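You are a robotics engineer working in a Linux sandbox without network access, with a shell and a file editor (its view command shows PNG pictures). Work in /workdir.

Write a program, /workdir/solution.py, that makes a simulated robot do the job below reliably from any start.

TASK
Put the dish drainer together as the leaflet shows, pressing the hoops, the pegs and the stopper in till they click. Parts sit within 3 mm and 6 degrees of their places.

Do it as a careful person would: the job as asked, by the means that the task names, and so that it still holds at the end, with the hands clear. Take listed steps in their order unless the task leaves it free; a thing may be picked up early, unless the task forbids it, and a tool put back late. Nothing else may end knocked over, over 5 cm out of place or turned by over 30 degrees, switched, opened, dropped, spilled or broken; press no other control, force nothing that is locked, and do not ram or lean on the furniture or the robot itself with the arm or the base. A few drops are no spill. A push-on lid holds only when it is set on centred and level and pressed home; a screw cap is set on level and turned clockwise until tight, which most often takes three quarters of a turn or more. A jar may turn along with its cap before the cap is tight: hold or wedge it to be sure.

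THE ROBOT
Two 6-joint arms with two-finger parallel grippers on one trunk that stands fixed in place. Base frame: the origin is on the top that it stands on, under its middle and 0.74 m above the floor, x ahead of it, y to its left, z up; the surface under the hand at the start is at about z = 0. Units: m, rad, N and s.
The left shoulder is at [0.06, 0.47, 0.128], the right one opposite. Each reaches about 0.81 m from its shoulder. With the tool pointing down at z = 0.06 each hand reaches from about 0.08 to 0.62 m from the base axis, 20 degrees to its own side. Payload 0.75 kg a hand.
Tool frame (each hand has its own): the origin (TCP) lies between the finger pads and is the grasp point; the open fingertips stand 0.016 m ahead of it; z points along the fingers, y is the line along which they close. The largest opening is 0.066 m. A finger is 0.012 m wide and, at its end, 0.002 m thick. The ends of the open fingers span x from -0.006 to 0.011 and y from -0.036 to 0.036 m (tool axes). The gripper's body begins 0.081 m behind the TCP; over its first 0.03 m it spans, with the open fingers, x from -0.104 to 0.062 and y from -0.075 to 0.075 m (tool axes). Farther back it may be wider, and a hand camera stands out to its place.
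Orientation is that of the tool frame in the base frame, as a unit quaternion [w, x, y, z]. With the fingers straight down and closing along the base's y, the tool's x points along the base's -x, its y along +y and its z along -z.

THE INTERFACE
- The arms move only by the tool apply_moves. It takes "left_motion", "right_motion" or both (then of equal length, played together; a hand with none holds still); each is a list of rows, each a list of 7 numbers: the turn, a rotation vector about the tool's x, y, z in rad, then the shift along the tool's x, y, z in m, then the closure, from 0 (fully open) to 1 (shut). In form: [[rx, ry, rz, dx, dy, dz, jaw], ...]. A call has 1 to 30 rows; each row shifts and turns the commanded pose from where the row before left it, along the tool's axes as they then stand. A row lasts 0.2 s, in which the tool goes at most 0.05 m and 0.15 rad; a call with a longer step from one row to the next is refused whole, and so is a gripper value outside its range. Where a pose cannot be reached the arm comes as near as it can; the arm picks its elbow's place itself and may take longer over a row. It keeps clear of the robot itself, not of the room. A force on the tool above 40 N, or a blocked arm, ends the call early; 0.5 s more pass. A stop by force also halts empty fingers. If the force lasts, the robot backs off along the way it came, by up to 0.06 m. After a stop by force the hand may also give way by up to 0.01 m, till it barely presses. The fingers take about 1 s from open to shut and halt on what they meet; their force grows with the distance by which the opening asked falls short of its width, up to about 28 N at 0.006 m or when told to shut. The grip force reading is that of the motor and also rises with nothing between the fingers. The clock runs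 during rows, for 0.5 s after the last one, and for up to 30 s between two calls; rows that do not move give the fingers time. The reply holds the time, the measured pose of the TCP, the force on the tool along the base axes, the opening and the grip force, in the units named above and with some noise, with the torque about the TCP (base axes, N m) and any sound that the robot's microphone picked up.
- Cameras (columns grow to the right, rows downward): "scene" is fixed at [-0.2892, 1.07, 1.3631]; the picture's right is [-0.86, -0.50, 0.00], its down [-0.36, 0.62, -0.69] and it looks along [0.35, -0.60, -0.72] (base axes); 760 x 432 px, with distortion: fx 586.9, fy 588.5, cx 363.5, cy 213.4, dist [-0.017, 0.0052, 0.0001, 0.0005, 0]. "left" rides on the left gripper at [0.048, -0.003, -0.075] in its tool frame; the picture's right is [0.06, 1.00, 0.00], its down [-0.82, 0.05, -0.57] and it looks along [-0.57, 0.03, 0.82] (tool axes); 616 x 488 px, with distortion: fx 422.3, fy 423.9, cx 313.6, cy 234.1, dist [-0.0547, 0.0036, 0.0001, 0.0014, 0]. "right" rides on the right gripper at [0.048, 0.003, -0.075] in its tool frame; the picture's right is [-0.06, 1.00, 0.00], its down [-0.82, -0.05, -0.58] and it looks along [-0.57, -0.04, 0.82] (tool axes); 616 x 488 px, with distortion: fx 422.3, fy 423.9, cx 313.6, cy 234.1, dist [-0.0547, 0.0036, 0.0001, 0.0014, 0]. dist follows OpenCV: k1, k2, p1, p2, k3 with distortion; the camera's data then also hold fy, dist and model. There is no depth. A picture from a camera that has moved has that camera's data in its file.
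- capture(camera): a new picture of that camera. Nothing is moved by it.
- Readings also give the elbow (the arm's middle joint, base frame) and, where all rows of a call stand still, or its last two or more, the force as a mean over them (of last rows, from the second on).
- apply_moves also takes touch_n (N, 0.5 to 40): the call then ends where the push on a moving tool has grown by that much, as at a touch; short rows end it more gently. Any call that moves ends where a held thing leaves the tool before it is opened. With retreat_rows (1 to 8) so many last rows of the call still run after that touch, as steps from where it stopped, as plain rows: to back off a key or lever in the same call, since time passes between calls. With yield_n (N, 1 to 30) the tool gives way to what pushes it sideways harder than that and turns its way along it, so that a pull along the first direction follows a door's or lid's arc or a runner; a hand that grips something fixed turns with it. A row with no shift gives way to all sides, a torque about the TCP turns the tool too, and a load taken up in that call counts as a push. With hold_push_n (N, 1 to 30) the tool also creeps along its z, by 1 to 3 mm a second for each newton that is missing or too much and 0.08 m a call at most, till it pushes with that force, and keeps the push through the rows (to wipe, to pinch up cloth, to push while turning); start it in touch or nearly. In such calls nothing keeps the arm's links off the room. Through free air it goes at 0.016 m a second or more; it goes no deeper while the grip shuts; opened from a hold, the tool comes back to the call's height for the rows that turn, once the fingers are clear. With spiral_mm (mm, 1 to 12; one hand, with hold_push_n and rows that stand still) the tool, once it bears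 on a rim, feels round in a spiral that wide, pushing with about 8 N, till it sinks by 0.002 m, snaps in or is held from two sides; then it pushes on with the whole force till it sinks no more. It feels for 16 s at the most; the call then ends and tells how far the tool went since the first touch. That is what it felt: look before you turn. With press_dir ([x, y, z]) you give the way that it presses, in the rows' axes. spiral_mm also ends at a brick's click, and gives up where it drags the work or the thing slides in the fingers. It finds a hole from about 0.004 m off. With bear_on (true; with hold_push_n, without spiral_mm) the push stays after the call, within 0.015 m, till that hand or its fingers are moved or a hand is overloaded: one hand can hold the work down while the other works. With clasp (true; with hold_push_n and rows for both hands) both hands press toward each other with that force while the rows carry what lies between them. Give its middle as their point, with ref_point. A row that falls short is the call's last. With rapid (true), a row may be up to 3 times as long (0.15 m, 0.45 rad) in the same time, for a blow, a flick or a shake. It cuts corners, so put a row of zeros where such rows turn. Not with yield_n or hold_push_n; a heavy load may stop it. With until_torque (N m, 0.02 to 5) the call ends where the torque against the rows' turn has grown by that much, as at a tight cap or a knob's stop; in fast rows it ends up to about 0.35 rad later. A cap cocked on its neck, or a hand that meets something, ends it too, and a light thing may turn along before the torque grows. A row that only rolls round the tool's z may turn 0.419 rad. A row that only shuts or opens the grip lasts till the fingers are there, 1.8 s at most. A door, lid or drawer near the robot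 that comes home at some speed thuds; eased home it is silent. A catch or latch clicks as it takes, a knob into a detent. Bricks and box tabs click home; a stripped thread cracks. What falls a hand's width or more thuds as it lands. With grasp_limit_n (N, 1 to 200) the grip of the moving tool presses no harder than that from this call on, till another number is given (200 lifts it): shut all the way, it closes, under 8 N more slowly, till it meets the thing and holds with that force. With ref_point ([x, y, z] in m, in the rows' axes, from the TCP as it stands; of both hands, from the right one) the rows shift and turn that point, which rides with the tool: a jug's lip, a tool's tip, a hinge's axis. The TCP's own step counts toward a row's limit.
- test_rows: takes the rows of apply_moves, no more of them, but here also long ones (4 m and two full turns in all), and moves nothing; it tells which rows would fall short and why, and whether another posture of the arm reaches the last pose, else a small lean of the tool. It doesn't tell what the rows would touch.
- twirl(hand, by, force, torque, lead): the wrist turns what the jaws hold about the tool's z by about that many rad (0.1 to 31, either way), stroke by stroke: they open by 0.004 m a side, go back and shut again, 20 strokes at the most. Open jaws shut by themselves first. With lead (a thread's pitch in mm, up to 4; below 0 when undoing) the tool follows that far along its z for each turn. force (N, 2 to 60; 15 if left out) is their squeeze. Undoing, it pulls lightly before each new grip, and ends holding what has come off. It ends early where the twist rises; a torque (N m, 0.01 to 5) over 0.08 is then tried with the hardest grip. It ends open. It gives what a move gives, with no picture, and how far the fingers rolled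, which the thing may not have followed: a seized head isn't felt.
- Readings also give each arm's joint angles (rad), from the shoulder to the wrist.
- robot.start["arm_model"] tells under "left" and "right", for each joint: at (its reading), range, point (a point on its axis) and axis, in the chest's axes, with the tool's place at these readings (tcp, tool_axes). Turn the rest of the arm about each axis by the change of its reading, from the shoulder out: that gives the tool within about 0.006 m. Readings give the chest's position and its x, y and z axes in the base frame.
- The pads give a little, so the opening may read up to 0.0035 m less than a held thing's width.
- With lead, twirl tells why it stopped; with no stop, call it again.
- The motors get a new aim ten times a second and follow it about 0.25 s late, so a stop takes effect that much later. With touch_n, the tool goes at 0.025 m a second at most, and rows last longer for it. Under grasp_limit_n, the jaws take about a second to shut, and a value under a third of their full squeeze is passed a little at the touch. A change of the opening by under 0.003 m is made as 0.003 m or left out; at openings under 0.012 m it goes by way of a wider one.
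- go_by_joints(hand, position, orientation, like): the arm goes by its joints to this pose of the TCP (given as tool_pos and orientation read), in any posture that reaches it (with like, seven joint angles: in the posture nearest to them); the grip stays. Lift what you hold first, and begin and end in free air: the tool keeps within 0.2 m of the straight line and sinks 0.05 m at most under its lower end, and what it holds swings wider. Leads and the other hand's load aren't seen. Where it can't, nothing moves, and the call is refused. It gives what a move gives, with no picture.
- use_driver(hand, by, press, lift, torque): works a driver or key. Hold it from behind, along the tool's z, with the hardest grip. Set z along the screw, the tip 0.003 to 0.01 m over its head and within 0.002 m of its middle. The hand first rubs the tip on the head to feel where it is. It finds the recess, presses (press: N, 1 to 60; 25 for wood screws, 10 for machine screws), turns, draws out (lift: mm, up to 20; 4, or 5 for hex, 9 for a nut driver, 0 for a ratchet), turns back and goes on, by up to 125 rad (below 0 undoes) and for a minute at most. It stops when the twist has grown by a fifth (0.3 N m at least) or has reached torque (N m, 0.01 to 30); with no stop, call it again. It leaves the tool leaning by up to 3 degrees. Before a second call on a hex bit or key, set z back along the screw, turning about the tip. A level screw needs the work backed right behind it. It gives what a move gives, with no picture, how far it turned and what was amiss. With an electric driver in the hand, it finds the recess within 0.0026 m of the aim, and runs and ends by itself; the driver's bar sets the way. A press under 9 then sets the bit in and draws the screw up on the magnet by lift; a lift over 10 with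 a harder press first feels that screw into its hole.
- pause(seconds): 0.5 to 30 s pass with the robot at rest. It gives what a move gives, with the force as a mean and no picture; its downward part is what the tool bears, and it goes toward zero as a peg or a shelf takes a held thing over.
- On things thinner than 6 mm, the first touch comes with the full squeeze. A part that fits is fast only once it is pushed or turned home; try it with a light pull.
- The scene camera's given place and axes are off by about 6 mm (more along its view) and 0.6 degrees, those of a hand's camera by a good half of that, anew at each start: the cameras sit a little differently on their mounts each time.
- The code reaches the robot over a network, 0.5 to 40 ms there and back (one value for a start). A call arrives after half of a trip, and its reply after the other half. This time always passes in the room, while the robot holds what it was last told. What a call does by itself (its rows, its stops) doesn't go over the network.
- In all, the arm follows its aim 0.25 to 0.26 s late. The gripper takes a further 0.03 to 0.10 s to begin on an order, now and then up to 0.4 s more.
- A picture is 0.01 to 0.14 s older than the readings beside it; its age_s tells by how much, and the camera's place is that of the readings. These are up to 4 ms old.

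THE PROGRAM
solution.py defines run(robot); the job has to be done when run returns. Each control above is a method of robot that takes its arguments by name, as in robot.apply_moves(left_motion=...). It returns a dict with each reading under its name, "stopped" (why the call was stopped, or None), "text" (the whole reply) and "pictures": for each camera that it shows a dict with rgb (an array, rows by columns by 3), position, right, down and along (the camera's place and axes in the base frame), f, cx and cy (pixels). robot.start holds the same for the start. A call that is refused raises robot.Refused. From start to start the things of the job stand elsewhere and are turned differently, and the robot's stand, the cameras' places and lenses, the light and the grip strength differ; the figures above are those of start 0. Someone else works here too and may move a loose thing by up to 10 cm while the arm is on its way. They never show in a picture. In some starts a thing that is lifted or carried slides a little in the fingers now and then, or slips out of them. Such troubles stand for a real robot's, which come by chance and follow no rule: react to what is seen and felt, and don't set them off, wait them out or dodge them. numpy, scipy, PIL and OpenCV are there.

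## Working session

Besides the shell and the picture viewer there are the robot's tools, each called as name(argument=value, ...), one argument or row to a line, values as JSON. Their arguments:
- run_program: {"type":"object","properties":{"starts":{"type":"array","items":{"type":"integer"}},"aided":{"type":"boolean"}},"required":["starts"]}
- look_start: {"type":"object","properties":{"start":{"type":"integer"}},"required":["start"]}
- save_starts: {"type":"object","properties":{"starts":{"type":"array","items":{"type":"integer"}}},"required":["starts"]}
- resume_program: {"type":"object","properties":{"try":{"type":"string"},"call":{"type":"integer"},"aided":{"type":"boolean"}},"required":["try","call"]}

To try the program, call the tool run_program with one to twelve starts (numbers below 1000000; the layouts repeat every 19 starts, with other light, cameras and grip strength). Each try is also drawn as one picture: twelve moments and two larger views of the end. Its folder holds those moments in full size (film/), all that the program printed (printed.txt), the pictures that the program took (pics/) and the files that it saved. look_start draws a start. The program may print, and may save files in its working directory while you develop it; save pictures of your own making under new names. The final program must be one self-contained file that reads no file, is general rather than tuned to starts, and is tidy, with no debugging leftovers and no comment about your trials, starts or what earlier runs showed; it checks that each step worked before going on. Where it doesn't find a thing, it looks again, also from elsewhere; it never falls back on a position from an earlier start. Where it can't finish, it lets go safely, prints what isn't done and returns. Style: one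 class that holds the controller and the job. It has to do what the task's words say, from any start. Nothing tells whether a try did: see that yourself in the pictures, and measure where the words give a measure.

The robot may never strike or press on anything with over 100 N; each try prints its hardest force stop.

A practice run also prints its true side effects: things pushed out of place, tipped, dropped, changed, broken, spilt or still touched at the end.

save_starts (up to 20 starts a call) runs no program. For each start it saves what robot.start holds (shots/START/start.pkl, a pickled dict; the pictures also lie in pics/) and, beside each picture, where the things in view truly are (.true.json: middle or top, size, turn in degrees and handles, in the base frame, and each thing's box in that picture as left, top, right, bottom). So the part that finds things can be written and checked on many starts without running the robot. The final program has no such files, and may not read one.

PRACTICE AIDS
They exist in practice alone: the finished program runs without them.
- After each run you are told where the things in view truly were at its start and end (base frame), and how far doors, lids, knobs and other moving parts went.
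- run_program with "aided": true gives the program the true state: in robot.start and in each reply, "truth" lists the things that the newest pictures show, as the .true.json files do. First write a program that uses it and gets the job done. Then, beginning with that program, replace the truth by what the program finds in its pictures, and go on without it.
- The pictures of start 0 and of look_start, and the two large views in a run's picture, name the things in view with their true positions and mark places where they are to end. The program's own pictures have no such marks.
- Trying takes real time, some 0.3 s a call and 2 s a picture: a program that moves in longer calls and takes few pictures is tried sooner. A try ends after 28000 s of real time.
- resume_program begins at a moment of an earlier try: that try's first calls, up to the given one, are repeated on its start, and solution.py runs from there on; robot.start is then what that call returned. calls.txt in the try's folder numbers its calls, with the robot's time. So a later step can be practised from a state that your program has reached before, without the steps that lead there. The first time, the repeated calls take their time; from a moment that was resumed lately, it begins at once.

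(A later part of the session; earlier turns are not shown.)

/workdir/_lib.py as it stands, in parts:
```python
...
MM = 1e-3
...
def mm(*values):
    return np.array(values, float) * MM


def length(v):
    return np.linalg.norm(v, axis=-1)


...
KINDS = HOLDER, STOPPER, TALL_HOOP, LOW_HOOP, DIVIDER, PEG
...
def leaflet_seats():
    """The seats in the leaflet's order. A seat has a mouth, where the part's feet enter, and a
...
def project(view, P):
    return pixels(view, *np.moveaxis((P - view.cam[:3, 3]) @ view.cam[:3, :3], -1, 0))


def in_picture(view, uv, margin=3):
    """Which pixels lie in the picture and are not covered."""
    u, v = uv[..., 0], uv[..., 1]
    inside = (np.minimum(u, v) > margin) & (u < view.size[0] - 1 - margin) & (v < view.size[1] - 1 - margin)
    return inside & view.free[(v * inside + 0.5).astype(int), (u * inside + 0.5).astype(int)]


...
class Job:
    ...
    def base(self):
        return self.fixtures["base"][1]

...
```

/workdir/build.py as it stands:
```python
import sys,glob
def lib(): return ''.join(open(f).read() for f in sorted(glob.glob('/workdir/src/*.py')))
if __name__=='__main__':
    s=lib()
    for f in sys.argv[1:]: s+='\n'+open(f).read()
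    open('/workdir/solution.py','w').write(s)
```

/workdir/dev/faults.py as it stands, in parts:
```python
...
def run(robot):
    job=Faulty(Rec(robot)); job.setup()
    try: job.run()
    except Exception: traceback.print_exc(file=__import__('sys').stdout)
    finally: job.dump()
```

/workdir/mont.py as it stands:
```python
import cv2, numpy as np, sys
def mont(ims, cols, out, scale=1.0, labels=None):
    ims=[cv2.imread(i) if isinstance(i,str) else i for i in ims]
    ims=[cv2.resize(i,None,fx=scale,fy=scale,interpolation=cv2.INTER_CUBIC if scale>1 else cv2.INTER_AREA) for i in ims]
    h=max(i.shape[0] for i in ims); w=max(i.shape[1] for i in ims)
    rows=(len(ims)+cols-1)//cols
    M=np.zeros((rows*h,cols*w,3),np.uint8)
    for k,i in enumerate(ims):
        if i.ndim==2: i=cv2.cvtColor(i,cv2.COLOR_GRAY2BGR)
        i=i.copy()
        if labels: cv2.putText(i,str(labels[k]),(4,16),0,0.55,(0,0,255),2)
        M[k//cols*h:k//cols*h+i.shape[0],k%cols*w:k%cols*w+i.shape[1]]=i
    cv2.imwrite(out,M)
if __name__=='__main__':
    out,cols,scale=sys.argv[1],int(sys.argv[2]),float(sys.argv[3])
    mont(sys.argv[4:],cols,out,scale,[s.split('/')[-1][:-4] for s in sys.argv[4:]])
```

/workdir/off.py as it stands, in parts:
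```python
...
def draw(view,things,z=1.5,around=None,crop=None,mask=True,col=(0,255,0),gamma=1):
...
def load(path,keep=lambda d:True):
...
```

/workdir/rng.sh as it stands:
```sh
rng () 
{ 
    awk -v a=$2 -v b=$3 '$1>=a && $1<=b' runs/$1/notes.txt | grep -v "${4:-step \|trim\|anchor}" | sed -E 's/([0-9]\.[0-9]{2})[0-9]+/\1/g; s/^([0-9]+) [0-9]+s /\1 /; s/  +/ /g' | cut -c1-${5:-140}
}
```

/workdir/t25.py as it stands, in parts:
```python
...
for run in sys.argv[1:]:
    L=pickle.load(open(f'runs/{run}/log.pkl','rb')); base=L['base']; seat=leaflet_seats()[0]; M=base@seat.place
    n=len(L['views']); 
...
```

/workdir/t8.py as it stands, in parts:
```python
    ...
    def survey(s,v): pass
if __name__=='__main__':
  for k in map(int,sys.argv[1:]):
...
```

run_program(
  starts=[0,1,2,5,7,9,11,13,15,17],
)

```text
start 0: the program ran to its end; ended at 2099 s after 1041 calls; force stops 0; side effects: none; picture: runs/011_start0/film.png
truly, at the start (base frame, m): drainer base middle [0.387, 0.067, 0.018], turned -94.0 degrees; cutlery holder middle [0.324, -0.41, 0.054], turned 9.0 degrees; cutlery divider middle [0.343, -0.31, 0.066], turned -90.0 degrees; cutlery holder middle [0.445, -0.321, 0.057], turned 139.0 degrees; cutlery divider middle [0.273, -0.31, 0.066], turned -90.0 degrees; tall plate hoop middle [0.492, 0.39, 0.07], turned -8.0 degrees; tall plate hoop middle [0.448, 0.397, 0.07], turned -8.0 degrees; tall plate hoop middle [0.403, 0.403, 0.07], turned -8.0 degrees; low plate hoop middle [0.359, 0.409, 0.05], turned -8.0 degrees; low plate hoop middle [0.314, 0.415, 0.05], turned -8.0 degrees; low plate hoop middle [0.269, 0.422, 0.05], turned -8.0 degrees; low plate hoop middle [0.225, 0.428, 0.05], turned -8.0 degrees; glass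 peg middle [0.263, -0.187, 0.062], turned -90.0 degrees; glass peg middle [0.318, -0.187, 0.062], turned -90.0 degrees; glass peg middle [0.373, -0.187, 0.062], turned -90.0 degrees; glass peg middle [0.428, -0.187, 0.062], turned -90.0 degrees
truly, at the end (base frame, m): drainer base middle [0.387, 0.067, 0.018], turned -94.0 degrees; cutlery holder middle [0.466, -0.437, 0.032], turned -89.0 degrees; cutlery divider middle [0.391, -0.067, 0.067], turned -94.0 degrees; cutlery holder middle [0.391, -0.067, 0.054], turned -94.0 degrees; cutlery divider middle [0.273, -0.309, 0.066], turned -89.0 degrees; tall plate hoop middle [0.345, 0.186, 0.081], turned 86.0 degrees; tall plate hoop middle [0.342, 0.151, 0.081], turned -94.0 degrees; tall plate hoop middle [0.347, 0.22, 0.081], turned -94.0 degrees; low plate hoop middle [0.333, 0.011, 0.061], turned 86.0 degrees; low plate hoop middle [0.34, 0.116, 0.061], turned 86.0 degrees; low plate hoop middle [0.337, 0.081, 0.061], turned -94.0 degrees; low plate hoop middle [0.335, 0.046, 0.061], turned 86.0 degrees; glass peg middle [0.481, 0.206, 0.073], turned -5.0 degrees; glass peg middle [0.477, 0.141, 0.073], turned -4.0 degrees; glass peg middle [0.472, 0.075, 0.073], turned 10.0 degrees; glass peg middle [0.468, 0.009, 0.073], turned -144.0 degrees
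PLAN {3, 13} {12}
216 injected
243 the peg has shifted in the fingers
603 the holder is not where it was
663 injected
664 holder
733 the holder is not where it was
781 the holder had to be moved into the open
863 the holder had to be moved into the open
898 the holder had to be moved into the open
931 tray
938 the holder had to be moved into the open
972 the holder had to be moved into the open
972 no hand can get at the holder
1029 no hand can get at the holder
Not in place: holder, divider
MB 418 cpu 317 calls 1041

start 1: the program ran to its end; ended at 2226 s after 1176 calls; force stops 1, the hardest at 52 N; side effects: none; picture: runs/011_start1/film.png
truly, at the start (base frame, m): drainer base middle [0.271, 0.025, 0.018], turned 175.0 degrees; cutlery holder middle [0.443, -0.321, 0.057], turned -129.0 degrees; cutlery divider middle [0.296, -0.375, 0.066], turned -89.0 degrees; cutlery holder middle [0.467, -0.41, 0.057], turned 98.0 degrees; cutlery divider middle [0.226, -0.376, 0.066], turned -89.0 degrees; tall plate hoop middle [0.449, 0.324, 0.07], turned 4.0 degrees; tall plate hoop middle [0.404, 0.321, 0.07], turned 4.0 degrees; tall plate hoop middle [0.359, 0.317, 0.07], turned 4.0 degrees; low plate hoop middle [0.315, 0.314, 0.05], turned 4.0 degrees; low plate hoop middle [0.27, 0.31, 0.05], turned 4.0 degrees; low plate hoop middle [0.225, 0.307, 0.05], turned 4.0 degrees; low plate hoop middle [0.18, 0.304, 0.05], turned 4.0 degrees; glass peg middle [0.213, -0.254, 0.062], turned -89.0 degrees; glass peg middle [0.268, -0.252, 0.062], turned -89.0 degrees; glass peg middle [0.323, -0.251, 0.062], turned -89.0 degrees; glass peg middle [0.378, -0.25, 0.062], turned -89.0 degrees
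truly, at the end (base frame, m): drainer base middle [0.271, 0.025, 0.018], turned 175.0 degrees; cutlery holder middle [0.144, 0.113, 0.054], turned -5.0 degrees; cutlery divider middle [0.136, 0.024, 0.067], turned 175.0 degrees; cutlery holder middle [0.136, 0.023, 0.054], turned 175.0 degrees; cutlery divider middle [0.144, 0.113, 0.067], turned 175.0 degrees; tall plate hoop middle [0.425, 0.062, 0.081], turned -5.0 degrees; tall plate hoop middle [0.355, 0.068, 0.081], turned -5.0 degrees; tall plate hoop middle [0.39, 0.065, 0.081], turned 175.0 degrees; low plate hoop middle [0.215, 0.08, 0.061], turned -5.0 degrees; low plate hoop middle [0.32, 0.071, 0.061], turned -5.0 degrees; low plate hoop middle [0.285, 0.074, 0.061], turned -5.0 degrees; low plate hoop middle [0.25, 0.077, 0.061], turned -5.0 degrees; glass peg middle [0.277, -0.061, 0.073], turned -174.0 degrees; glass peg middle [0.342, -0.066, 0.073], turned 25.0 degrees; glass peg middle [0.408, -0.072, 0.073], turned 86.0 degrees; glass peg middle [0.211, -0.055, 0.073], turned 56.0 degrees
PLAN {0, 2} {12}
101 injected
102 stopper
134 the right arm was stopped: stopped in row 1 (right hand): th
216 the stopper had to be moved into the open
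309 injected
310 peg
552 no peg is to be seen
556 the low hoop is not where it was
606 no peg is to be seen
639 no peg is to be seen
675 no peg is to be seen
708 no peg is to be seen
744 no peg is to be seen
795 no peg is to be seen
842 no peg is to be seen
885 no peg is to be seen
889 the holder is not where it was
The drainer is put together.
MB 363 cpu 309 calls 1176

start 2: the program ran to its end; ended at 1535 s after 835 calls; force stops 0; side effects: none; picture: runs/011_start2/film.png
truly, at the start (base frame, m): drainer base middle [0.282, 0.068, 0.018], turned 12.0 degrees; cutlery holder middle [0.492, -0.369, 0.054], turned -132.0 degrees; cutlery divider middle [0.293, -0.31, 0.066], turned -90.0 degrees; cutlery holder middle [0.332, -0.408, 0.053], turned -85.0 degrees; cutlery divider middle [0.223, -0.31, 0.066], turned -90.0 degrees; tall plate hoop middle [0.455, 0.369, 0.07], turned -4.0 degrees; tall plate hoop middle [0.41, 0.373, 0.07], turned -4.0 degrees; tall plate hoop middle [0.366, 0.376, 0.07], turned -4.0 degrees; low plate hoop middle [0.321, 0.379, 0.05], turned -4.0 degrees; low plate hoop middle [0.276, 0.383, 0.05], turned -4.0 degrees; low plate hoop middle [0.231, 0.386, 0.05], turned -4.0 degrees; low plate hoop middle [0.186, 0.389, 0.05], turned -4.0 degrees; glass peg middle [0.213, -0.187, 0.062], turned -90.0 degrees; glass peg middle [0.268, -0.187, 0.062], turned -90.0 degrees; glass peg middle [0.323, -0.187, 0.062], turned -90.0 degrees; glass peg middle [0.378, -0.187, 0.062], turned -90.0 degrees
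truly, at the end (base frame, m): drainer base middle [0.282, 0.068, 0.018], turned 12.0 degrees; cutlery holder middle [0.412, 0.108, 0.054], turned 11.0 degrees; cutlery divider middle [0.412, 0.109, 0.067], turned 11.0 degrees; cutlery holder middle [0.429, 0.021, 0.054], turned -168.0 degrees; cutlery divider middle [0.429, -0.108, 0.003], turned 49.0 degrees; tall plate hoop middle [0.214, 0.003, 0.081], turned -168.0 degrees; tall plate hoop middle [0.18, -0.004, 0.081], turned -168.0 degrees; tall plate hoop middle [0.145, -0.012, 0.081], turned -168.0 degrees; low plate hoop middle [0.351, 0.032, 0.061], turned 12.0 degrees; low plate hoop middle [0.248, 0.01, 0.061], turned 12.0 degrees; low plate hoop middle [0.282, 0.017, 0.061], turned 12.0 degrees; low plate hoop middle [0.317, 0.024, 0.061], turned -168.0 degrees; glass peg middle [0.187, 0.135, 0.073], turned 20.0 degrees; glass peg middle [0.252, 0.149, 0.073], turned 19.0 degrees; glass peg middle [0.316, 0.162, 0.073], turned 21.0 degrees; glass peg middle [0.122, 0.121, 0.073], turned 2.0 degrees
PLAN {8, 15} {12}
437 injected
438 low hoop
663 the holder is not where it was
798 injected
799 divider
819 no hand can get at the divider
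Not in place: divider
MB 373 cpu 157 calls 835

start 5: the program ran to its end; ended at 1464 s after 780 calls; force stops 0; side effects: none; picture: runs/011_start5/film.png
truly, at the start (base frame, m): drainer base middle [0.378, 0.081, 0.018], turned -91.0 degrees; cutlery holder middle [0.513, -0.224, 0.057], turned 133.0 degrees; cutlery divider middle [0.343, -0.31, 0.066], turned -90.0 degrees; cutlery holder middle [0.306, -0.408, 0.054], turned 104.0 degrees; cutlery divider middle [0.273, -0.31, 0.066], turned -90.0 degrees; tall plate hoop middle [0.503, 0.396, 0.07], turned -4.0 degrees; tall plate hoop middle [0.458, 0.399, 0.07], turned -4.0 degrees; tall plate hoop middle [0.413, 0.402, 0.07], turned -4.0 degrees; low plate hoop middle [0.368, 0.406, 0.05], turned -4.0 degrees; low plate hoop middle [0.323, 0.409, 0.05], turned -4.0 degrees; low plate hoop middle [0.278, 0.412, 0.05], turned -4.0 degrees; low plate hoop middle [0.233, 0.415, 0.05], turned -4.0 degrees; glass peg middle [0.263, -0.187, 0.062], turned -90.0 degrees; glass peg middle [0.318, -0.187, 0.062], turned -90.0 degrees; glass peg middle [0.373, -0.187, 0.062], turned -90.0 degrees; glass peg middle [0.428, -0.187, 0.062], turned -90.0 degrees
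truly, at the end (base frame, m): drainer base middle [0.378, 0.081, 0.018], turned -91.0 degrees; cutlery holder middle [0.387, -0.053, 0.054], turned 89.0 degrees; cutlery divider middle [0.388, -0.053, 0.067], turned 89.0 degrees; cutlery holder middle [0.297, -0.052, 0.054], turned -91.0 degrees; cutlery divider middle [0.295, -0.215, 0.018], turned 3.0 degrees; tall plate hoop middle [0.33, 0.162, 0.081], turned 89.0 degrees; tall plate hoop middle [0.331, 0.197, 0.081], turned -91.0 degrees; tall plate hoop middle [0.331, 0.232, 0.081], turned -91.0 degrees; low plate hoop middle [0.326, 0.022, 0.061], turned -91.0 degrees; low plate hoop middle [0.329, 0.127, 0.061], turned 89.0 degrees; low plate hoop middle [0.328, 0.092, 0.061], turned -91.0 degrees; low plate hoop middle [0.327, 0.057, 0.061], turned 89.0 degrees; glass peg middle [0.466, 0.224, 0.073], turned -4.0 degrees; glass peg middle [0.465, 0.158, 0.073], turned -4.0 degrees; glass peg middle [0.463, 0.092, 0.073], turned -2.0 degrees; glass peg middle [0.461, 0.026, 0.073], turned -5.0 degrees
PLAN {0, 15} {0}
87 the stopper is not where it was
113 injected
114 stopper
745 injected
746 divider
766 no hand can get at the divider
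Not in place: divider
MB 360 cpu 141 calls 780

start 7: the program ran to its end; ended at 1785 s after 1004 calls; force stops 0; side effects: none; picture: runs/011_start7/film.png
truly, at the start (base frame, m): drainer base middle [0.295, 0.059, 0.018], turned -25.0 degrees; cutlery holder middle [0.507, -0.285, 0.057], turned -65.0 degrees; cutlery divider middle [0.339, -0.325, 0.066], turned -89.0 degrees; cutlery holder middle [0.407, -0.358, 0.057], turned -100.0 degrees; cutlery divider middle [0.269, -0.326, 0.066], turned -89.0 degrees; tall plate hoop middle [0.497, 0.391, 0.07], turned -1.0 degrees; tall plate hoop middle [0.452, 0.391, 0.07], turned -1.0 degrees; tall plate hoop middle [0.407, 0.392, 0.07], turned -1.0 degrees; low plate hoop middle [0.362, 0.392, 0.05], turned -1.0 degrees; low plate hoop middle [0.317, 0.393, 0.05], turned -1.0 degrees; low plate hoop middle [0.272, 0.393, 0.05], turned -1.0 degrees; low plate hoop middle [0.227, 0.394, 0.05], turned -1.0 degrees; glass peg middle [0.257, -0.203, 0.062], turned -89.0 degrees; glass peg middle [0.312, -0.202, 0.062], turned -89.0 degrees; glass peg middle [0.367, -0.202, 0.062], turned -89.0 degrees; glass peg middle [0.422, -0.201, 0.062], turned -89.0 degrees
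truly, at the end (base frame, m): drainer base middle [0.294, 0.059, 0.018], turned -25.0 degrees; cutlery holder middle [0.421, 0.013, 0.054], turned -25.0 degrees; cutlery divider middle [0.384, -0.067, 0.067], turned -25.0 degrees; cutlery holder middle [0.384, -0.067, 0.054], turned -25.0 degrees; cutlery divider middle [0.421, 0.013, 0.067], turned 155.0 degrees; tall plate hoop middle [0.201, 0.047, 0.081], turned 155.0 degrees; tall plate hoop middle [0.169, 0.062, 0.081], turned -25.0 degrees; tall plate hoop middle [0.137, 0.076, 0.081], turned 155.0 degrees; low plate hoop middle [0.328, -0.012, 0.061], turned -25.0 degrees; low plate hoop middle [0.232, 0.032, 0.061], turned -25.0 degrees; low plate hoop middle [0.264, 0.018, 0.061], turned -25.0 degrees; low plate hoop middle [0.296, 0.003, 0.061], turned -25.0 degrees; glass peg middle [0.198, 0.197, 0.073], turned 23.0 degrees; glass peg middle [0.258, 0.169, 0.073], turned 44.0 degrees; glass peg middle [0.318, 0.141, 0.073], turned 22.0 degrees; glass peg middle [0.378, 0.114, 0.073], turned -1.0 degrees
PLAN {11, 12} {13}
642 injected
643 tall hoop
674 the left arm was stopped: stopped in row 8 (left hand): the 
675 tall hoop
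773 injected
782 the left camera finds no place to look from
790 the holder has shifted in the fingers
847 the holder is not where it was
857 tray
The drainer is put together.
MB 361 cpu 163 calls 1004

start 9: the program ran to its end; ended at 1636 s after 853 calls; force stops 0; side effects: none; picture: runs/011_start9/film.png
truly, at the start (base frame, m): drainer base middle [0.382, 0.052, 0.018], turned -91.0 degrees; cutlery holder middle [0.537, -0.276, 0.053], turned 4.0 degrees; cutlery divider middle [0.339, -0.339, 0.066], turned -87.0 degrees; cutlery holder middle [0.4, -0.378, 0.057], turned 21.0 degrees; cutlery divider middle [0.269, -0.342, 0.066], turned -87.0 degrees; tall plate hoop middle [0.504, 0.376, 0.07], turned -6.0 degrees; tall plate hoop middle [0.459, 0.38, 0.07], turned -6.0 degrees; tall plate hoop middle [0.414, 0.385, 0.07], turned -6.0 degrees; low plate hoop middle [0.369, 0.389, 0.05], turned -6.0 degrees; low plate hoop middle [0.325, 0.394, 0.05], turned -6.0 degrees; low plate hoop middle [0.28, 0.398, 0.05], turned -6.0 degrees; low plate hoop middle [0.235, 0.403, 0.05], turned -6.0 degrees; glass peg middle [0.253, -0.22, 0.062], turned -87.0 degrees; glass peg middle [0.308, -0.217, 0.062], turned -87.0 degrees; glass peg middle [0.363, -0.214, 0.062], turned -87.0 degrees; glass peg middle [0.418, -0.212, 0.062], turned -87.0 degrees
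truly, at the end (base frame, m): drainer base middle [0.382, 0.052, 0.018], turned -92.0 degrees; cutlery holder middle [0.301, -0.08, 0.054], turned -92.0 degrees; cutlery divider middle [0.391, -0.082, 0.067], turned 88.0 degrees; cutlery holder middle [0.391, -0.082, 0.054], turned -92.0 degrees; cutlery divider middle [0.28, -0.414, 0.011], turned 158.0 degrees; tall plate hoop middle [0.334, 0.133, 0.081], turned 88.0 degrees; tall plate hoop middle [0.335, 0.168, 0.081], turned 88.0 degrees; tall plate hoop middle [0.336, 0.203, 0.081], turned 89.0 degrees; low plate hoop middle [0.33, -0.007, 0.061], turned 88.0 degrees; low plate hoop middle [0.333, 0.098, 0.061], turned -91.0 degrees; low plate hoop middle [0.332, 0.063, 0.061], turned -91.0 degrees; low plate hoop middle [0.331, 0.028, 0.061], turned -91.0 degrees; glass peg middle [0.465, -0.003, 0.073], turned -43.0 degrees; glass peg middle [0.47, 0.195, 0.073], turned 37.0 degrees; glass peg middle [0.469, 0.129, 0.073], turned 1.0 degrees; glass peg middle [0.467, 0.063, 0.073], turned -5.0 degrees
PLAN {1, 15} {13}
165 injected
166 peg
599 the tall hoop has shifted in the fingers
688 the holder is not where it was
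723 the holder has shifted in the fingers
806 injected
807 divider
841 no hand can get at the divider
Not in place: divider
MB 366 cpu 165 calls 853

start 11: the program ran to its end; ended at 1591 s after 848 calls; force stops 0; side effects: none; picture: runs/011_start11/film.png
truly, at the start (base frame, m): drainer base middle [0.382, 0.07, 0.018], turned -95.0 degrees; cutlery holder middle [0.429, -0.26, 0.057], turned -122.0 degrees; cutlery divider middle [0.343, -0.31, 0.066], turned -90.0 degrees; cutlery divider middle [0.273, -0.31, 0.066], turned -90.0 degrees; tall plate hoop middle [0.512, 0.375, 0.07], turned -1.0 degrees; tall plate hoop middle [0.467, 0.376, 0.07], turned -1.0 degrees; tall plate hoop middle [0.422, 0.377, 0.07], turned -1.0 degrees; low plate hoop middle [0.377, 0.378, 0.05], turned -1.0 degrees; low plate hoop middle [0.332, 0.379, 0.05], turned -1.0 degrees; low plate hoop middle [0.287, 0.38, 0.05], turned -1.0 degrees; low plate hoop middle [0.242, 0.38, 0.05], turned -1.0 degrees; glass peg middle [0.263, -0.187, 0.062], turned -90.0 degrees; glass peg middle [0.318, -0.187, 0.062], turned -90.0 degrees; glass peg middle [0.373, -0.187, 0.062], turned -90.0 degrees; glass peg middle [0.428, -0.187, 0.062], turned -90.0 degrees; drain stopper middle [0.314, -0.327, 0.021], turned 18.0 degrees
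truly, at the end (base frame, m): drainer base middle [0.382, 0.07, 0.018], turned -95.0 degrees; cutlery holder middle [0.382, -0.065, 0.054], turned 84.0 degrees; cutlery divider middle [0.382, -0.066, 0.067], turned 84.0 degrees; cutlery holder middle [0.293, -0.057, 0.054], turned -96.0 degrees; cutlery divider middle [0.293, -0.056, 0.067], turned -96.0 degrees; tall plate hoop middle [0.34, 0.154, 0.081], turned -95.0 degrees; tall plate hoop middle [0.343, 0.189, 0.081], turned -95.0 degrees; tall plate hoop middle [0.347, 0.224, 0.081], turned -95.0 degrees; low plate hoop middle [0.327, 0.015, 0.061], turned -95.0 degrees; low plate hoop middle [0.337, 0.119, 0.061], turned 85.0 degrees; low plate hoop middle [0.334, 0.085, 0.061], turned 85.0 degrees; low plate hoop middle [0.33, 0.05, 0.061], turned 85.0 degrees; glass peg middle [0.481, 0.206, 0.073], turned 15.0 degrees; glass peg middle [0.474, 0.141, 0.073], turned -5.0 degrees; glass peg middle [0.468, 0.075, 0.073], turned 13.0 degrees; glass peg middle [0.462, 0.009, 0.073], turned -124.0 degrees
PLAN {0, 6} {12}
94 the stopper could not be reached
108 tray
127 injected
128 stopper
410 injected
411 low hoop
561 the tall hoop has shifted in the fingers
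661 the holder is not where it was
The drainer is put together.
MB 369 cpu 156 calls 848

start 13: the program ran to its end; ended at 1658 s after 890 calls; force stops 1, the hardest at 40 N; side effects: none; picture: runs/011_start13/film.png
truly, at the start (base frame, m): drainer base middle [0.392, 0.048, 0.018], turned -89.0 degrees; cutlery holder middle [0.421, -0.272, 0.057], turned -8.0 degrees; cutlery divider middle [0.334, -0.31, 0.066], turned -92.0 degrees; cutlery holder middle [0.267, -0.41, 0.054], turned 24.0 degrees; cutlery divider middle [0.264, -0.308, 0.066], turned -92.0 degrees; tall plate hoop middle [0.5, 0.376, 0.07], turned -3.0 degrees; tall plate hoop middle [0.455, 0.378, 0.07], turned -3.0 degrees; tall plate hoop middle [0.41, 0.38, 0.07], turned -3.0 degrees; low plate hoop middle [0.365, 0.383, 0.05], turned -3.0 degrees; low plate hoop middle [0.32, 0.385, 0.05], turned -3.0 degrees; low plate hoop middle [0.275, 0.387, 0.05], turned -3.0 degrees; low plate hoop middle [0.23, 0.389, 0.05], turned -3.0 degrees; glass peg middle [0.258, -0.185, 0.062], turned -92.0 degrees; glass peg middle [0.313, -0.186, 0.062], turned -92.0 degrees; glass peg middle [0.368, -0.188, 0.062], turned -92.0 degrees; glass peg middle [0.423, -0.19, 0.062], turned -92.0 degrees
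truly, at the end (base frame, m): drainer base middle [0.392, 0.048, 0.018], turned -89.0 degrees; cutlery holder middle [0.407, -0.087, 0.054], turned 90.0 degrees; cutlery divider middle [0.315, -0.087, 0.067], turned -90.0 degrees; cutlery holder middle [0.315, -0.087, 0.054], turned 90.0 degrees; cutlery divider middle [0.407, -0.086, 0.067], turned 90.0 degrees; tall plate hoop middle [0.341, 0.127, 0.081], turned 91.0 degrees; tall plate hoop middle [0.341, 0.162, 0.081], turned 91.0 degrees; tall plate hoop middle [0.341, 0.197, 0.081], turned -89.0 degrees; low plate hoop middle [0.343, -0.013, 0.061], turned 91.0 degrees; low plate hoop middle [0.342, 0.092, 0.061], turned 91.0 degrees; low plate hoop middle [0.342, 0.057, 0.061], turned -89.0 degrees; low plate hoop middle [0.343, 0.022, 0.061], turned -89.0 degrees; glass peg middle [0.476, 0.194, 0.073], turned 0.0 degrees; glass peg middle [0.476, 0.128, 0.073], turned -20.0 degrees; glass peg middle [0.477, 0.062, 0.073], turned 20.0 degrees; glass peg middle [0.478, -0.004, 0.073], turned -2.0 degrees
PLAN {11, 14} set()
559 injected
564 the right camera finds no place to look from
571 the tall hoop has shifted in the fingers
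703 injected
704 divider
The drainer is put together.
MB 361 cpu 134 calls 890

start 15: the program ran to its end; ended at 1501 s after 801 calls; force stops 0; side effects: none; picture: runs/011_start15/film.png
truly, at the start (base frame, m): drainer base middle [0.327, -0.001, 0.018], turned -93.0 degrees; cutlery holder middle [0.234, -0.457, 0.054], turned 23.0 degrees; cutlery divider middle [0.288, -0.36, 0.066], turned -89.0 degrees; cutlery holder middle [0.459, -0.27, 0.057], turned 69.0 degrees; cutlery divider middle [0.218, -0.361, 0.066], turned -89.0 degrees; tall plate hoop middle [0.453, 0.341, 0.07], turned 5.0 degrees; tall plate hoop middle [0.408, 0.336, 0.07], turned 5.0 degrees; tall plate hoop middle [0.363, 0.332, 0.07], turned 5.0 degrees; low plate hoop middle [0.319, 0.328, 0.05], turned 5.0 degrees; low plate hoop middle [0.274, 0.324, 0.05], turned 5.0 degrees; low plate hoop middle [0.229, 0.319, 0.05], turned 5.0 degrees; low plate hoop middle [0.184, 0.315, 0.05], turned 5.0 degrees; glass peg middle [0.206, -0.238, 0.062], turned -89.0 degrees; glass peg middle [0.261, -0.237, 0.062], turned -89.0 degrees; glass peg middle [0.316, -0.237, 0.062], turned -89.0 degrees; glass peg middle [0.371, -0.236, 0.062], turned -89.0 degrees
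truly, at the end (base frame, m): drainer base middle [0.327, -0.001, 0.018], turned -93.0 degrees; cutlery holder middle [0.242, -0.131, 0.054], turned 87.0 degrees; cutlery divider middle [0.332, -0.135, 0.067], turned -94.0 degrees; cutlery holder middle [0.332, -0.136, 0.054], turned 86.0 degrees; cutlery divider middle [0.242, -0.131, 0.067], turned -94.0 degrees; tall plate hoop middle [0.286, 0.152, 0.081], turned 87.0 degrees; tall plate hoop middle [0.284, 0.117, 0.081], turned 87.0 degrees; tall plate hoop middle [0.44, 0.127, 0.029], turned -159.0 degrees; low plate hoop middle [0.274, -0.058, 0.061], turned -93.0 degrees; low plate hoop middle [0.28, 0.047, 0.061], turned 87.0 degrees; low plate hoop middle [0.278, 0.012, 0.061], turned -93.0 degrees; low plate hoop middle [0.276, -0.023, 0.061], turned 87.0 degrees; glass peg middle [0.42, 0.139, 0.073], turned 15.0 degrees; glass peg middle [0.416, 0.073, 0.073], turned 14.0 degrees; glass peg middle [0.413, 0.007, 0.073], turned -80.0 degrees; glass peg middle [0.409, -0.058, 0.073], turned -82.0 degrees
PLAN {0, 11} {12}
100 injected
101 stopper
579 injected
580 tall hoop
600 no hand can get at the tall hoop
603 the holder is not where it was
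653 no hand can get at the tall hoop
695 no hand can get at the tall hoop
739 no hand can get at the tall hoop
780 no hand can get at the tall hoop
800 no hand can get at the tall hoop
Not in place: tall hoop
MB 366 cpu 157 calls 801

start 17: the program ran to its end; ended at 1614 s after 852 calls; force stops 0; side effects: none; picture: runs/011_start17/film.png
truly, at the start (base frame, m): drainer base middle [0.386, 0.062, 0.018], turned -87.0 degrees; cutlery holder middle [0.443, -0.296, 0.057], turned -22.0 degrees; cutlery divider middle [0.343, -0.31, 0.066], turned -90.0 degrees; cutlery holder middle [0.413, -0.387, 0.057], turned -95.0 degrees; cutlery divider middle [0.273, -0.31, 0.066], turned -90.0 degrees; tall plate hoop middle [0.5, 0.359, 0.07], turned -1.0 degrees; tall plate hoop middle [0.455, 0.36, 0.07], turned -1.0 degrees; tall plate hoop middle [0.41, 0.361, 0.07], turned -1.0 degrees; low plate hoop middle [0.365, 0.361, 0.05], turned -1.0 degrees; low plate hoop middle [0.32, 0.362, 0.05], turned -1.0 degrees; low plate hoop middle [0.275, 0.363, 0.05], turned -1.0 degrees; low plate hoop middle [0.23, 0.363, 0.05], turned -1.0 degrees; glass peg middle [0.263, -0.187, 0.062], turned -90.0 degrees; glass peg middle [0.318, -0.187, 0.062], turned -90.0 degrees; glass peg middle [0.373, -0.187, 0.062], turned -90.0 degrees; glass peg middle [0.428, -0.187, 0.062], turned -90.0 degrees
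truly, at the end (base frame, m): drainer base middle [0.386, 0.062, 0.018], turned -87.0 degrees; cutlery holder middle [0.407, -0.071, 0.054], turned 93.0 degrees; cutlery divider middle [0.408, -0.071, 0.067], turned 93.0 degrees; cutlery holder middle [0.317, -0.077, 0.054], turned 94.0 degrees; cutlery divider middle [0.317, -0.077, 0.067], turned 94.0 degrees; tall plate hoop middle [0.331, 0.138, 0.081], turned -86.0 degrees; tall plate hoop middle [0.329, 0.173, 0.081], turned -87.0 degrees; tall plate hoop middle [0.327, 0.208, 0.081], turned -87.0 degrees; low plate hoop middle [0.34, -0.001, 0.061], turned 94.0 degrees; low plate hoop middle [0.334, 0.104, 0.061], turned -87.0 degrees; low plate hoop middle [0.336, 0.069, 0.061], turned 93.0 degrees; low plate hoop middle [0.338, 0.034, 0.061], turned 93.0 degrees; glass peg middle [0.471, -0.021, 0.013], turned -119.0 degrees; glass peg middle [0.466, 0.146, 0.073], turned -18.0 degrees; glass peg middle [0.47, 0.08, 0.073], turned 3.0 degrees; drain stopper middle [0.487, -0.067, 0.023], turned 52.0 degrees
PLAN {2, 13} set()
124 the stopper had to be moved into the open
225 injected
226 peg
329 no hand can get at the peg
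365 no hand can get at the peg
408 no hand can get at the peg
443 no hand can get at the peg
480 no hand can get at the peg
519 no hand can get at the peg
576 no hand can get at the peg
631 no hand can get at the peg
673 no hand can get at the peg
684 injected
685 holder
738 no hand can get at the peg
792 no hand can get at the peg
838 no hand can get at the peg
Not in place: peg
MB 361 cpu 166 calls 852
```

```bash
cd /workdir && . rng.sh; rng 011_start7 640 700 "step \|trim\|anchor\|hunt\|refit" 200; grep -h "stopped" runs/011_start{1,7,13}/notes.txt | cut -c1-300; grep -c . runs/011_start7/notes.txt
```

```text
640 INJECT drop tall hoop [381.15 164.41 208.71]
641 # ['heard: thud']
642 SETBACK injected
643 lost tall hoop [0.38 0.16 0.21]
659 fixture base 2275 0.78 [-0.92 0.24 -0.06 -0.05 0.01 0.01]
659 fixture rack 244 0.95 [-0.28 0.06 0.12 -0.02 -0.04 -0.05]
659 fixture tray 8 1.0 [-1.22 -2.47 -0.17 -0.01 0.01 1.25]
659 found tall hoop [412.87 85.96 30.82] [ 0.91 -0.4 0.08]
666 found tall hoop [413.05 86. 31.06] [ 0.91 -0.4 0.07]
666 ===== tall hoop 11
666 pick tall hoop left 3.06 w12 at [-10.24 -22.3 55. ] tilt 90
672 at grip 34.0 [-0.03 -0.33 0.45 -0.11 0.12 -0.17]
673 shut 13.1 12.0 33.2 [-0.33 0.06 -2.33 0.12 0.42 0.23]
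674 # ['stopped in row 8 (left hand): the held thing left the tool; the commanded pose is now the measured one']
674 SETBACK the left arm was stopped: stopped in row 8 (left hand): the held thing left the tool; the commanded pose is now the measured one
675 lost tall hoop [0.42 0.08 0.08]
689 fixture base 1813 0.77 [-0.88 0.41 0.23 -0.01 -0.05 0.05]
689 fixture rack 29 1.0 [-0.04 0.1 0.11 -0.01 -0.05 -0.1 ]
689 fixture tray 116 0.88 [-1.98 -3.44 0.08 0.01 -0.04 0.67]
689 found tall hoop [412.5 84.64 30.29] [ 0.92 -0.38 0.07]
695 found tall hoop [412.54 84.89 30.81] [ 0.92 -0.38 0.07]
695 ===== tall hoop 11
695 pick tall hoop left 3.1 w12 at [-10.24 -22.3 55. ] tilt 90
134 432s    # ['stopped in row 1 (right hand): the force on the tool passed its limit at 52 N (the readings are from after the stop); the commanded pose is now the measured one']
134 432s SETBACK the right arm was stopped: stopped in row 1 (right hand): the force on the tool passed its limit at 52 N (the readings are from after the stop); the commanded pose is now the measured one
674 1119s    # ['stopped in row 8 (left hand): the held thing left the tool; the commanded pose is now the measured one']
674 1119s SETBACK the left arm was stopped: stopped in row 8 (left hand): the held thing left the tool; the commanded pose is now the measured one
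341 677s    # ['heard: pop', 'stopped in row 2 (left hand): the force on the tool passed its limit at 40 N (the readings are from after the stop); the commanded pose is now the measured one']
902
```

```bash
cd /workdir && cat > t26.py <<'EOF'
from off import *
# crops of the last views that show a loose part, with the believed pose drawn
K={k.name:k for k in KINDS}
def crops(run,name,n0,n1,count=3,z=1.6,size=200):
    L=pickle.load(open(f'runs/{run}/log.pkl','rb'))
    d=[d for d in L['views'] if d['n']>n1][0]; base=L['base']
    seats=[base@s.place for s in leaflet_seats() if s.kind.name==name and not s.host]
    cand=[P for nm,P in d['parts'] if nm==name and not any(length(P[:3,3]-S[:3,3])<.004 for S in seats) and (P[2,2]<.99)]
    P=cand[-1]; print(run,name,P[:3,3]/MM,'axes z:',P[2,:3])
    V=load(f'runs/{run}',lambda d:n0<=d['n']<=n1)['V']; out=[]
    V=[v for v in V if in_picture(v,project(v,P[:3,3]),30)]
    V=sorted(V,key=lambda v:length(v.cam[:3,3]-P[:3,3]))[:count]
    for v in V:
        v.cam=v.anchored; u=project(v,P[:3,3]); im=draw(v,[(K[name].form,P)],z,None,(u[0]-size/2,u[1]-size/2,size,size),False); cv2.putText(im,f'{run[4:]} {v.n}',(3,15),0,.5,(255,255,255),1); out.append(im)
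    return out
if __name__=='__main__':
    ims=[]
    for a in [('011_start0','holder',664,720),('011_start2','divider',799,819),('011_start5','divider',746,766),('011_start9','divider',807,828),('011_start15','tall hoop',580,600),('011_start17','peg',226,329)]: ims+=crops(*a,count=2,size=240,z=1.4)
    mont(ims,4,'v/drops.png',1)
EOF
python3 t26.py
```

```text
Traceback (most recent call last):
  File "/workdir/t26.py", line 18, in <module>
    for a in [('011_start0','holder',664,720),('011_start2','divider',799,819),('011_start5','divider',746,766),('011_start9','divider',807,828),('011_start15','tall hoop',580,600),('011_start17','peg',226,329)]: ims+=crops(*a,count=2,size=240,z=1.4)
                                                                                                                                                                                                                          ~~~~~^^^^^^^^^^^^^^^^^^^^^^^^^^^
  File "/workdir/t26.py", line 9, in crops
    P=cand[-1]; print(run,name,P[:3,3]/MM,'axes z:',P[2,:3])
      ~~~~^^^^
IndexError: list index out of range
```

```bash
cd /workdir && . rng.sh; for r in 0 2 5 9 15 17; do echo "== $r"; grep -E "INJECT drop|lost|DEAD|found" runs/011_start$r/notes.txt | awk '$1>80' | sed -E 's/([0-9]\.[0-9]{2})[0-9]+/\1/g; s/^([0-9]+) [0-9]+s /\1 /; s/  +/ /g' | head -14 | cut -c1-110; done
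```

```text
== 0
83 found holder [ 443.88 -314.62 57.9 ] [0. 0. 1.]
89 found stopper [ 401.79 -220.18 21.24] [ 0.49 0.8 -0.35]
214 INJECT drop peg [ 370.45 -181.46 72.8 ]
615 found holder [ 324.41 -405.9 55.35] [ 0. -0.17 0.99]
621 found holder [ 324.55 -405.79 55.25] [ 0. -0.17 0.98]
661 INJECT drop holder [ 350.08 -325.59 207.75]
664 lost holder [ 0.35 -0.32 0.21]
678 found holder [ 432.41 -452.13 28.73] [-0.41 0.91 0.01]
694 found holder [ 432.56 -452.27 28.4 ] [-0.4 0.91 0.01]
724 found holder [ 433.2 -452.61 27.78] [ 0.39 -0.92 -0. ]
730 found holder [ 433.3 -452.46 27.85] [ 0.39 -0.92 0. ]
774 found holder [ 409.11 -452.32 25.66] [ 0.01 -1. 0.01]
793 found holder [ 408.65 -452.22 27.59] [ 0.01 -1. -0.02]
823 found holder [ 408.07 -451.62 28.22] [-0.01 1. 0.02]
== 2
86 found stopper [ 418.88 -178.5 21.49] [-0.86 0.41 -0.32]
435 INJECT drop low hoop [324.07 378.03 72.67]
438 lost low hoop [0.33 0.38 0.08]
454 found low hoop [323.83 377.41 52. ] [-0. -0.01 1. ]
461 found low hoop [323.62 377.29 50.44] [-0. 0. 1.]
675 found holder [ 335.07 -410.38 53.5 ] [-0. -0.25 0.97]
681 found holder [ 335.44 -410.45 54.04] [-0. -0.25 0.97]
796 INJECT drop divider [389.81 -56.86 198.83]
799 lost divider [ 0.39 -0.05 0.2 ]
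813 found divider [ 431.68 -108.82 3.27] [ 0.76 -0.65 0.04]
819 found divider [ 431.63 -108.73 3.37] [ 0.76 -0.65 0.03]
819 DEAD END no hand can get at the divider
== 5
85 found stopper [ 503.3 -340.31 22. ] [ 0.12 0.93 -0.34]
97 found stopper [ 503.01 -340.59 22.35] [ 0.13 0.92 -0.37]
103 found stopper [ 503.58 -340.38 22.44] [ 0.12 0.93 -0.35]
111 INJECT drop stopper [ 502.69 -339.98 45.53]
114 lost stopper [ 0.51 -0.34 0.06]
130 found stopper [ 503.63 -340.03 20.99] [ 0.06 0.93 -0.36]
136 found stopper [ 503.47 -340.16 21.71] [ 0.05 0.94 -0.35]
743 INJECT drop divider [292.67 -48.43 175.46]
746 lost divider [ 0.29 -0.05 0.18]
760 found divider [ 287.95 -214.01 22.5 ] [-0.07 1. 0.04]
766 found divider [ 289.01 -214.06 18.75] [-0.06 1. -0.01]
766 DEAD END no hand can get at the divider
== 9
84 found holder [ 534.33 -277.2 53.13] [0.25 0.02 0.97]
91 found stopper [ 331.81 -272.1 21.21] [-0.92 -0.21 -0.33]
163 INJECT drop peg [369.81 -75.62 114.22]
166 lost peg [ 0.37 -0.07 0.13]
180 found peg [402.74 -69.35 31.16] [-0.83 -0.42 -0.36]
186 found peg [395.5 -72.94 28.91] [0.83 0.42 0.37]
701 found holder [ 534.3 -277.19 52.95] [0.25 0.01 0.97]
707 found holder [ 534.37 -277.23 52.97] [0.25 0.02 0.97]
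804 INJECT drop divider [ 285.95 -146.47 214.53]
807 lost divider [ 0.29 -0.15 0.21]
835 found divider [ 276.64 -415.11 11.08] [0.38 0.92 0.08]
841 found divider [ 276.65 -414.83 11.13] [0.38 0.92 0.08]
841 DEAD END no hand can get at the divider
== 15
82 found holder [ 238.4 -454.64 54.5 ] [ 0. -0.17 0.98]
88 found stopper [ 463.65 -343.1 20.66] [ 0.87 -0.26 -0.43]
98 INJECT drop stopper [379.93 -64.13 199.4 ]
101 lost stopper [ 0.38 -0.06 0.2 ]
115 found stopper [376.78 -60.9 18.05] [ 0.89 0.3 -0.33]
121 found stopper [376.69 -60.88 17.99] [ 0.9 0.3 -0.33]
577 INJECT drop tall hoop [364.28 245.97 250.87]
580 lost tall hoop [0.36 0.25 0.26]
594 found tall hoop [437.71 130.46 30.22] [ 0.85 0.35 -0.39]
600 found tall hoop [437.57 130.42 30.5 ] [ 0.85 0.35 -0.38]
600 DEAD END no hand can get at the tall hoop
615 found holder [ 460.89 -265.65 56.98] [-0.01 -0. 1. ]
621 found holder [ 460.93 -265.41 56.53] [-0. 0. 1.]
653 DEAD END no hand can get at the tall hoop
== 17
83 found holder [ 415.14 -389.14 56.86] [ 0. -0. 1.]
89 found stopper [ 316.83 -237.41 21.52] [-0.58 0.74 -0.34]
117 found stopper [ 155.65 -159.44 12.06] [ 0.93 0.18 -0.32]
124 found stopper [ 155.64 -159.41 12.52] [ 0.93 0.19 -0.32]
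223 INJECT drop peg [429.71 -16.02 108.58]
226 lost peg [ 0.43 -0.01 0.12]
240 found peg [475.31 -22.97 12.16] [ 0.88 -0.48 -0.01]
246 found peg [474.85 -23.31 12.67] [ 0.88 -0.48 -0. ]
329 DEAD END no hand can get at the peg
365 DEAD END no hand can get at the peg
408 DEAD END no hand can get at the peg
443 DEAD END no hand can get at the peg
480 DEAD END no hand can get at the peg
519 DEAD END no hand can get at the peg
```

```bash
cd /workdir && cat > t26.py <<'EOF'
from off import *
import re
K={k.name:k for k in KINDS}
def state(run,name,pos):
    L=pickle.load(open(f'runs/{run}/log.pkl','rb'))
    for d in L['views'][::-1]:
        for nm,P in d['parts']:
            if nm==name and length(P[:3,3]-mm(*pos))<.003: return L,d,P
def crops(run,name,pos,n0,n1,count=2,z=1.4,size=240):
    L,d,P=state(run,name,pos); print(run,name,P[:3,3]/MM,'axes z:',P[2,:3])
    V=load(f'runs/{run}',lambda d:n0<=d['n']<=n1)['V']; out=[]
    V=[v for v in V if in_picture(v,project(v,P[:3,3]),30)]
    V=sorted(V,key=lambda v:length(v.cam[:3,3]-P[:3,3]))[:count]
    for v in V:
        v.cam=v.anchored; u=project(v,P[:3,3]); im=draw(v,[(K[name].form,P)],z,None,(u[0]-size/2,u[1]-size/2,size,size),False); cv2.putText(im,f'{run[4:]} {v.n}',(3,15),0,.5,(255,255,255),1); out.append(im)
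    return out
CASES=[('011_start0','holder',(432.5,-452.3,28.4),664,720),('011_start2','divider',(431.6,-108.7,3.4),799,819),('011_start5','divider',(289,-214,18.75),746,766),('011_start9','divider',(276.6,-415,11),807,841),('011_start15','tall hoop',(437.6,130.4,30.4),580,600),('011_start17','peg',(475,-23,12.5),226,329)]
if __name__=='__main__':
    ims=[]
    for a in CASES: ims+=crops(*a)
    mont(ims,4,'v/drops.png',1)
EOF
python3 t26.py; cat src/b_shape.py | sed -n 95,176p
```

```text
011_start0 holder [ 433.44 -452.36   28.42] axes z: [ 1. -0. -0.]
011_start2 divider [ 431.63 -108.73    3.37] axes z: [ 0.03 -1.    0.03]
011_start5 divider [ 289.01 -214.06   18.75] axes z: [ 0.35 -0.94 -0.01]
011_start9 divider [ 276.65 -414.83   11.13] axes z: [-0.03 -1.    0.08]
011_start15 tall hoop [438.88 130.91  28.84] axes z: [ 0.92 -0.   -0.39]
011_start17 peg [474.85 -23.31  12.67] axes z: [ 0.54  0.84 -0.  ]
    things = list(things) + [(shape([]), np.eye(4))]
    return Record(poses=np.concatenate([M @ s.poses for s, M in things]),
                  half=np.concatenate([s.half for s, _ in things]),
                  round=np.concatenate([s.round for s, _ in things]), balls=balls)


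def in_solids(solids, P):
    """The points in each solid's own frame: solids by points by 3."""
    return (P[None] - solids.poses[:, None, :3, 3]) @ solids.poses[:, :3, :3]


def solid_gaps(solids, balls, most=0.05):
    """For each ball, the gap to the nearest solid, or `most` if it is wider."""
    flat = balls.reshape(-1, 4)
    if len(flat) > 6000:
        halves = [solid_gaps(solids, half, most) for half in np.array_split(flat, 2)]
        return np.concatenate(halves).reshape(balls.shape[:-1])
    gaps = np.full(len(flat), most)
    near = cdist(solids.poses[:, :3, 3], flat[:, :3]) - flat[:, 3]
    s, b = np.nonzero(near < length(solids.half)[:, None] + most)
    L = np.abs(np.einsum("ni,nij->nj", flat[b, :3] - solids.poses[s, :3, 3],
                         solids.poses[s, :3, :3]))
    k = solids.round[s]
    L[k, 0] = np.hypot(L[k, 0], L[k, 1])
    L -= solids.half[s]
    L[k, 1] = -1
    np.minimum.at(gaps, b, length(np.maximum(L, 0)) + np.minimum(L.max(1), 0) - flat[b, 3])
    return gaps.reshape(balls.shape[:-1])


def hidden(solids, eye, P, grow):
    """Which of the points the solids, grown by `grow`, hide from the eye."""
    if not len(solids.half) or not len(P):
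        return np.zeros(len(P), bool)
    o = in_solids(solids, eye[None])
    d = (P - eye)[None] @ solids.poses[:, :3, :3]
    d[np.abs(d) < 1e-9] = 1e-9
    half = np.maximum(solids.half + grow, 1e-5)[:, None]
    t0, t1 = (-half - o) / d, (half - o) / d
    near, far = np.minimum(t0, t1).max(2), np.maximum(t0, t1).min(2)
    k = solids.round
    a, b = np.sum(d[k, :, :2] ** 2, 2), np.sum(d[k, :, :2] * o[k, :, :2], 2)
    root = np.sqrt(np.maximum(b * b - a * (np.sum(o[k, :, :2] ** 2, 2) - half[k, :, 0] ** 2), 0))
    near[k], far[k] = np.maximum(near[k], (-b - root) / a), np.minimum(far[k], (-b + root) / a)
    return ((near < far) & (near < 1) & (far > 0)).any(0)


def behind_balls(balls, eye, P):
    """Which of the points the balls hide from the eye."""
    far, centre = length(P - eye), balls[:, :3] - eye
    along = unit(P - eye) @ centre.T
    inside = np.sum(centre ** 2, 1) - along ** 2 < balls[:, 3] ** 2
    return (inside & (along > 0) & (along < far[:, None] + balls[:, 3])).any(1)


def edges_from(form, eye):
    """Edge points and outward directions for an eye in the shape's frame, and which count."""
    E = form.edges
    P, out = E[:, :3].copy(), E[:, 6:9] + E[:, 9:12]
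    w = eye - P
    counts = np.sum(w * E[:, 6:9], 1) * np.sum(w * E[:, 9:12], 1) <= 0
    k = E[:, 14] > 0
    along, radius = E[k, 3:6], E[k, 14:]
    w = w[k] - np.sum(w[k] * along, 1, keepdims=True) * along
    ratio = np.minimum(radius / np.maximum(length(w), 1e-9)[:, None], 0.99)
    out[k] = ratio * unit(w) + np.sqrt(1 - ratio ** 2) * np.cross(along, unit(w))
    P[k] += radius * out[k]
    return P, out, counts & (np.sum(out * (E[:, 6:9] + E[:, 9:12]), 1) >= 0)


def visible_edges(form, eye, among=None):
    """Numbers, places and outward directions of the edge points that show from the eye."""
    P, out, counts = edges_from(form, eye)
    k = np.flatnonzero(counts if among is None else counts & among(P))
    if form.plain:
        ray = unit(P[k] - eye)
        aside = np.cross(ray, form.edges[k, 3:6])
        aside = unit(aside * np.sum(aside * out[k], 1, keepdims=True))
        k = k[~hidden(form, eye, P[k] + 1.2 * MM * aside + 0.2 * ray, 0.0)]
    else:
        k = k[~hidden(form, eye, P[k], -0.5 * MM)]
    return k, P[k], out[k]
```

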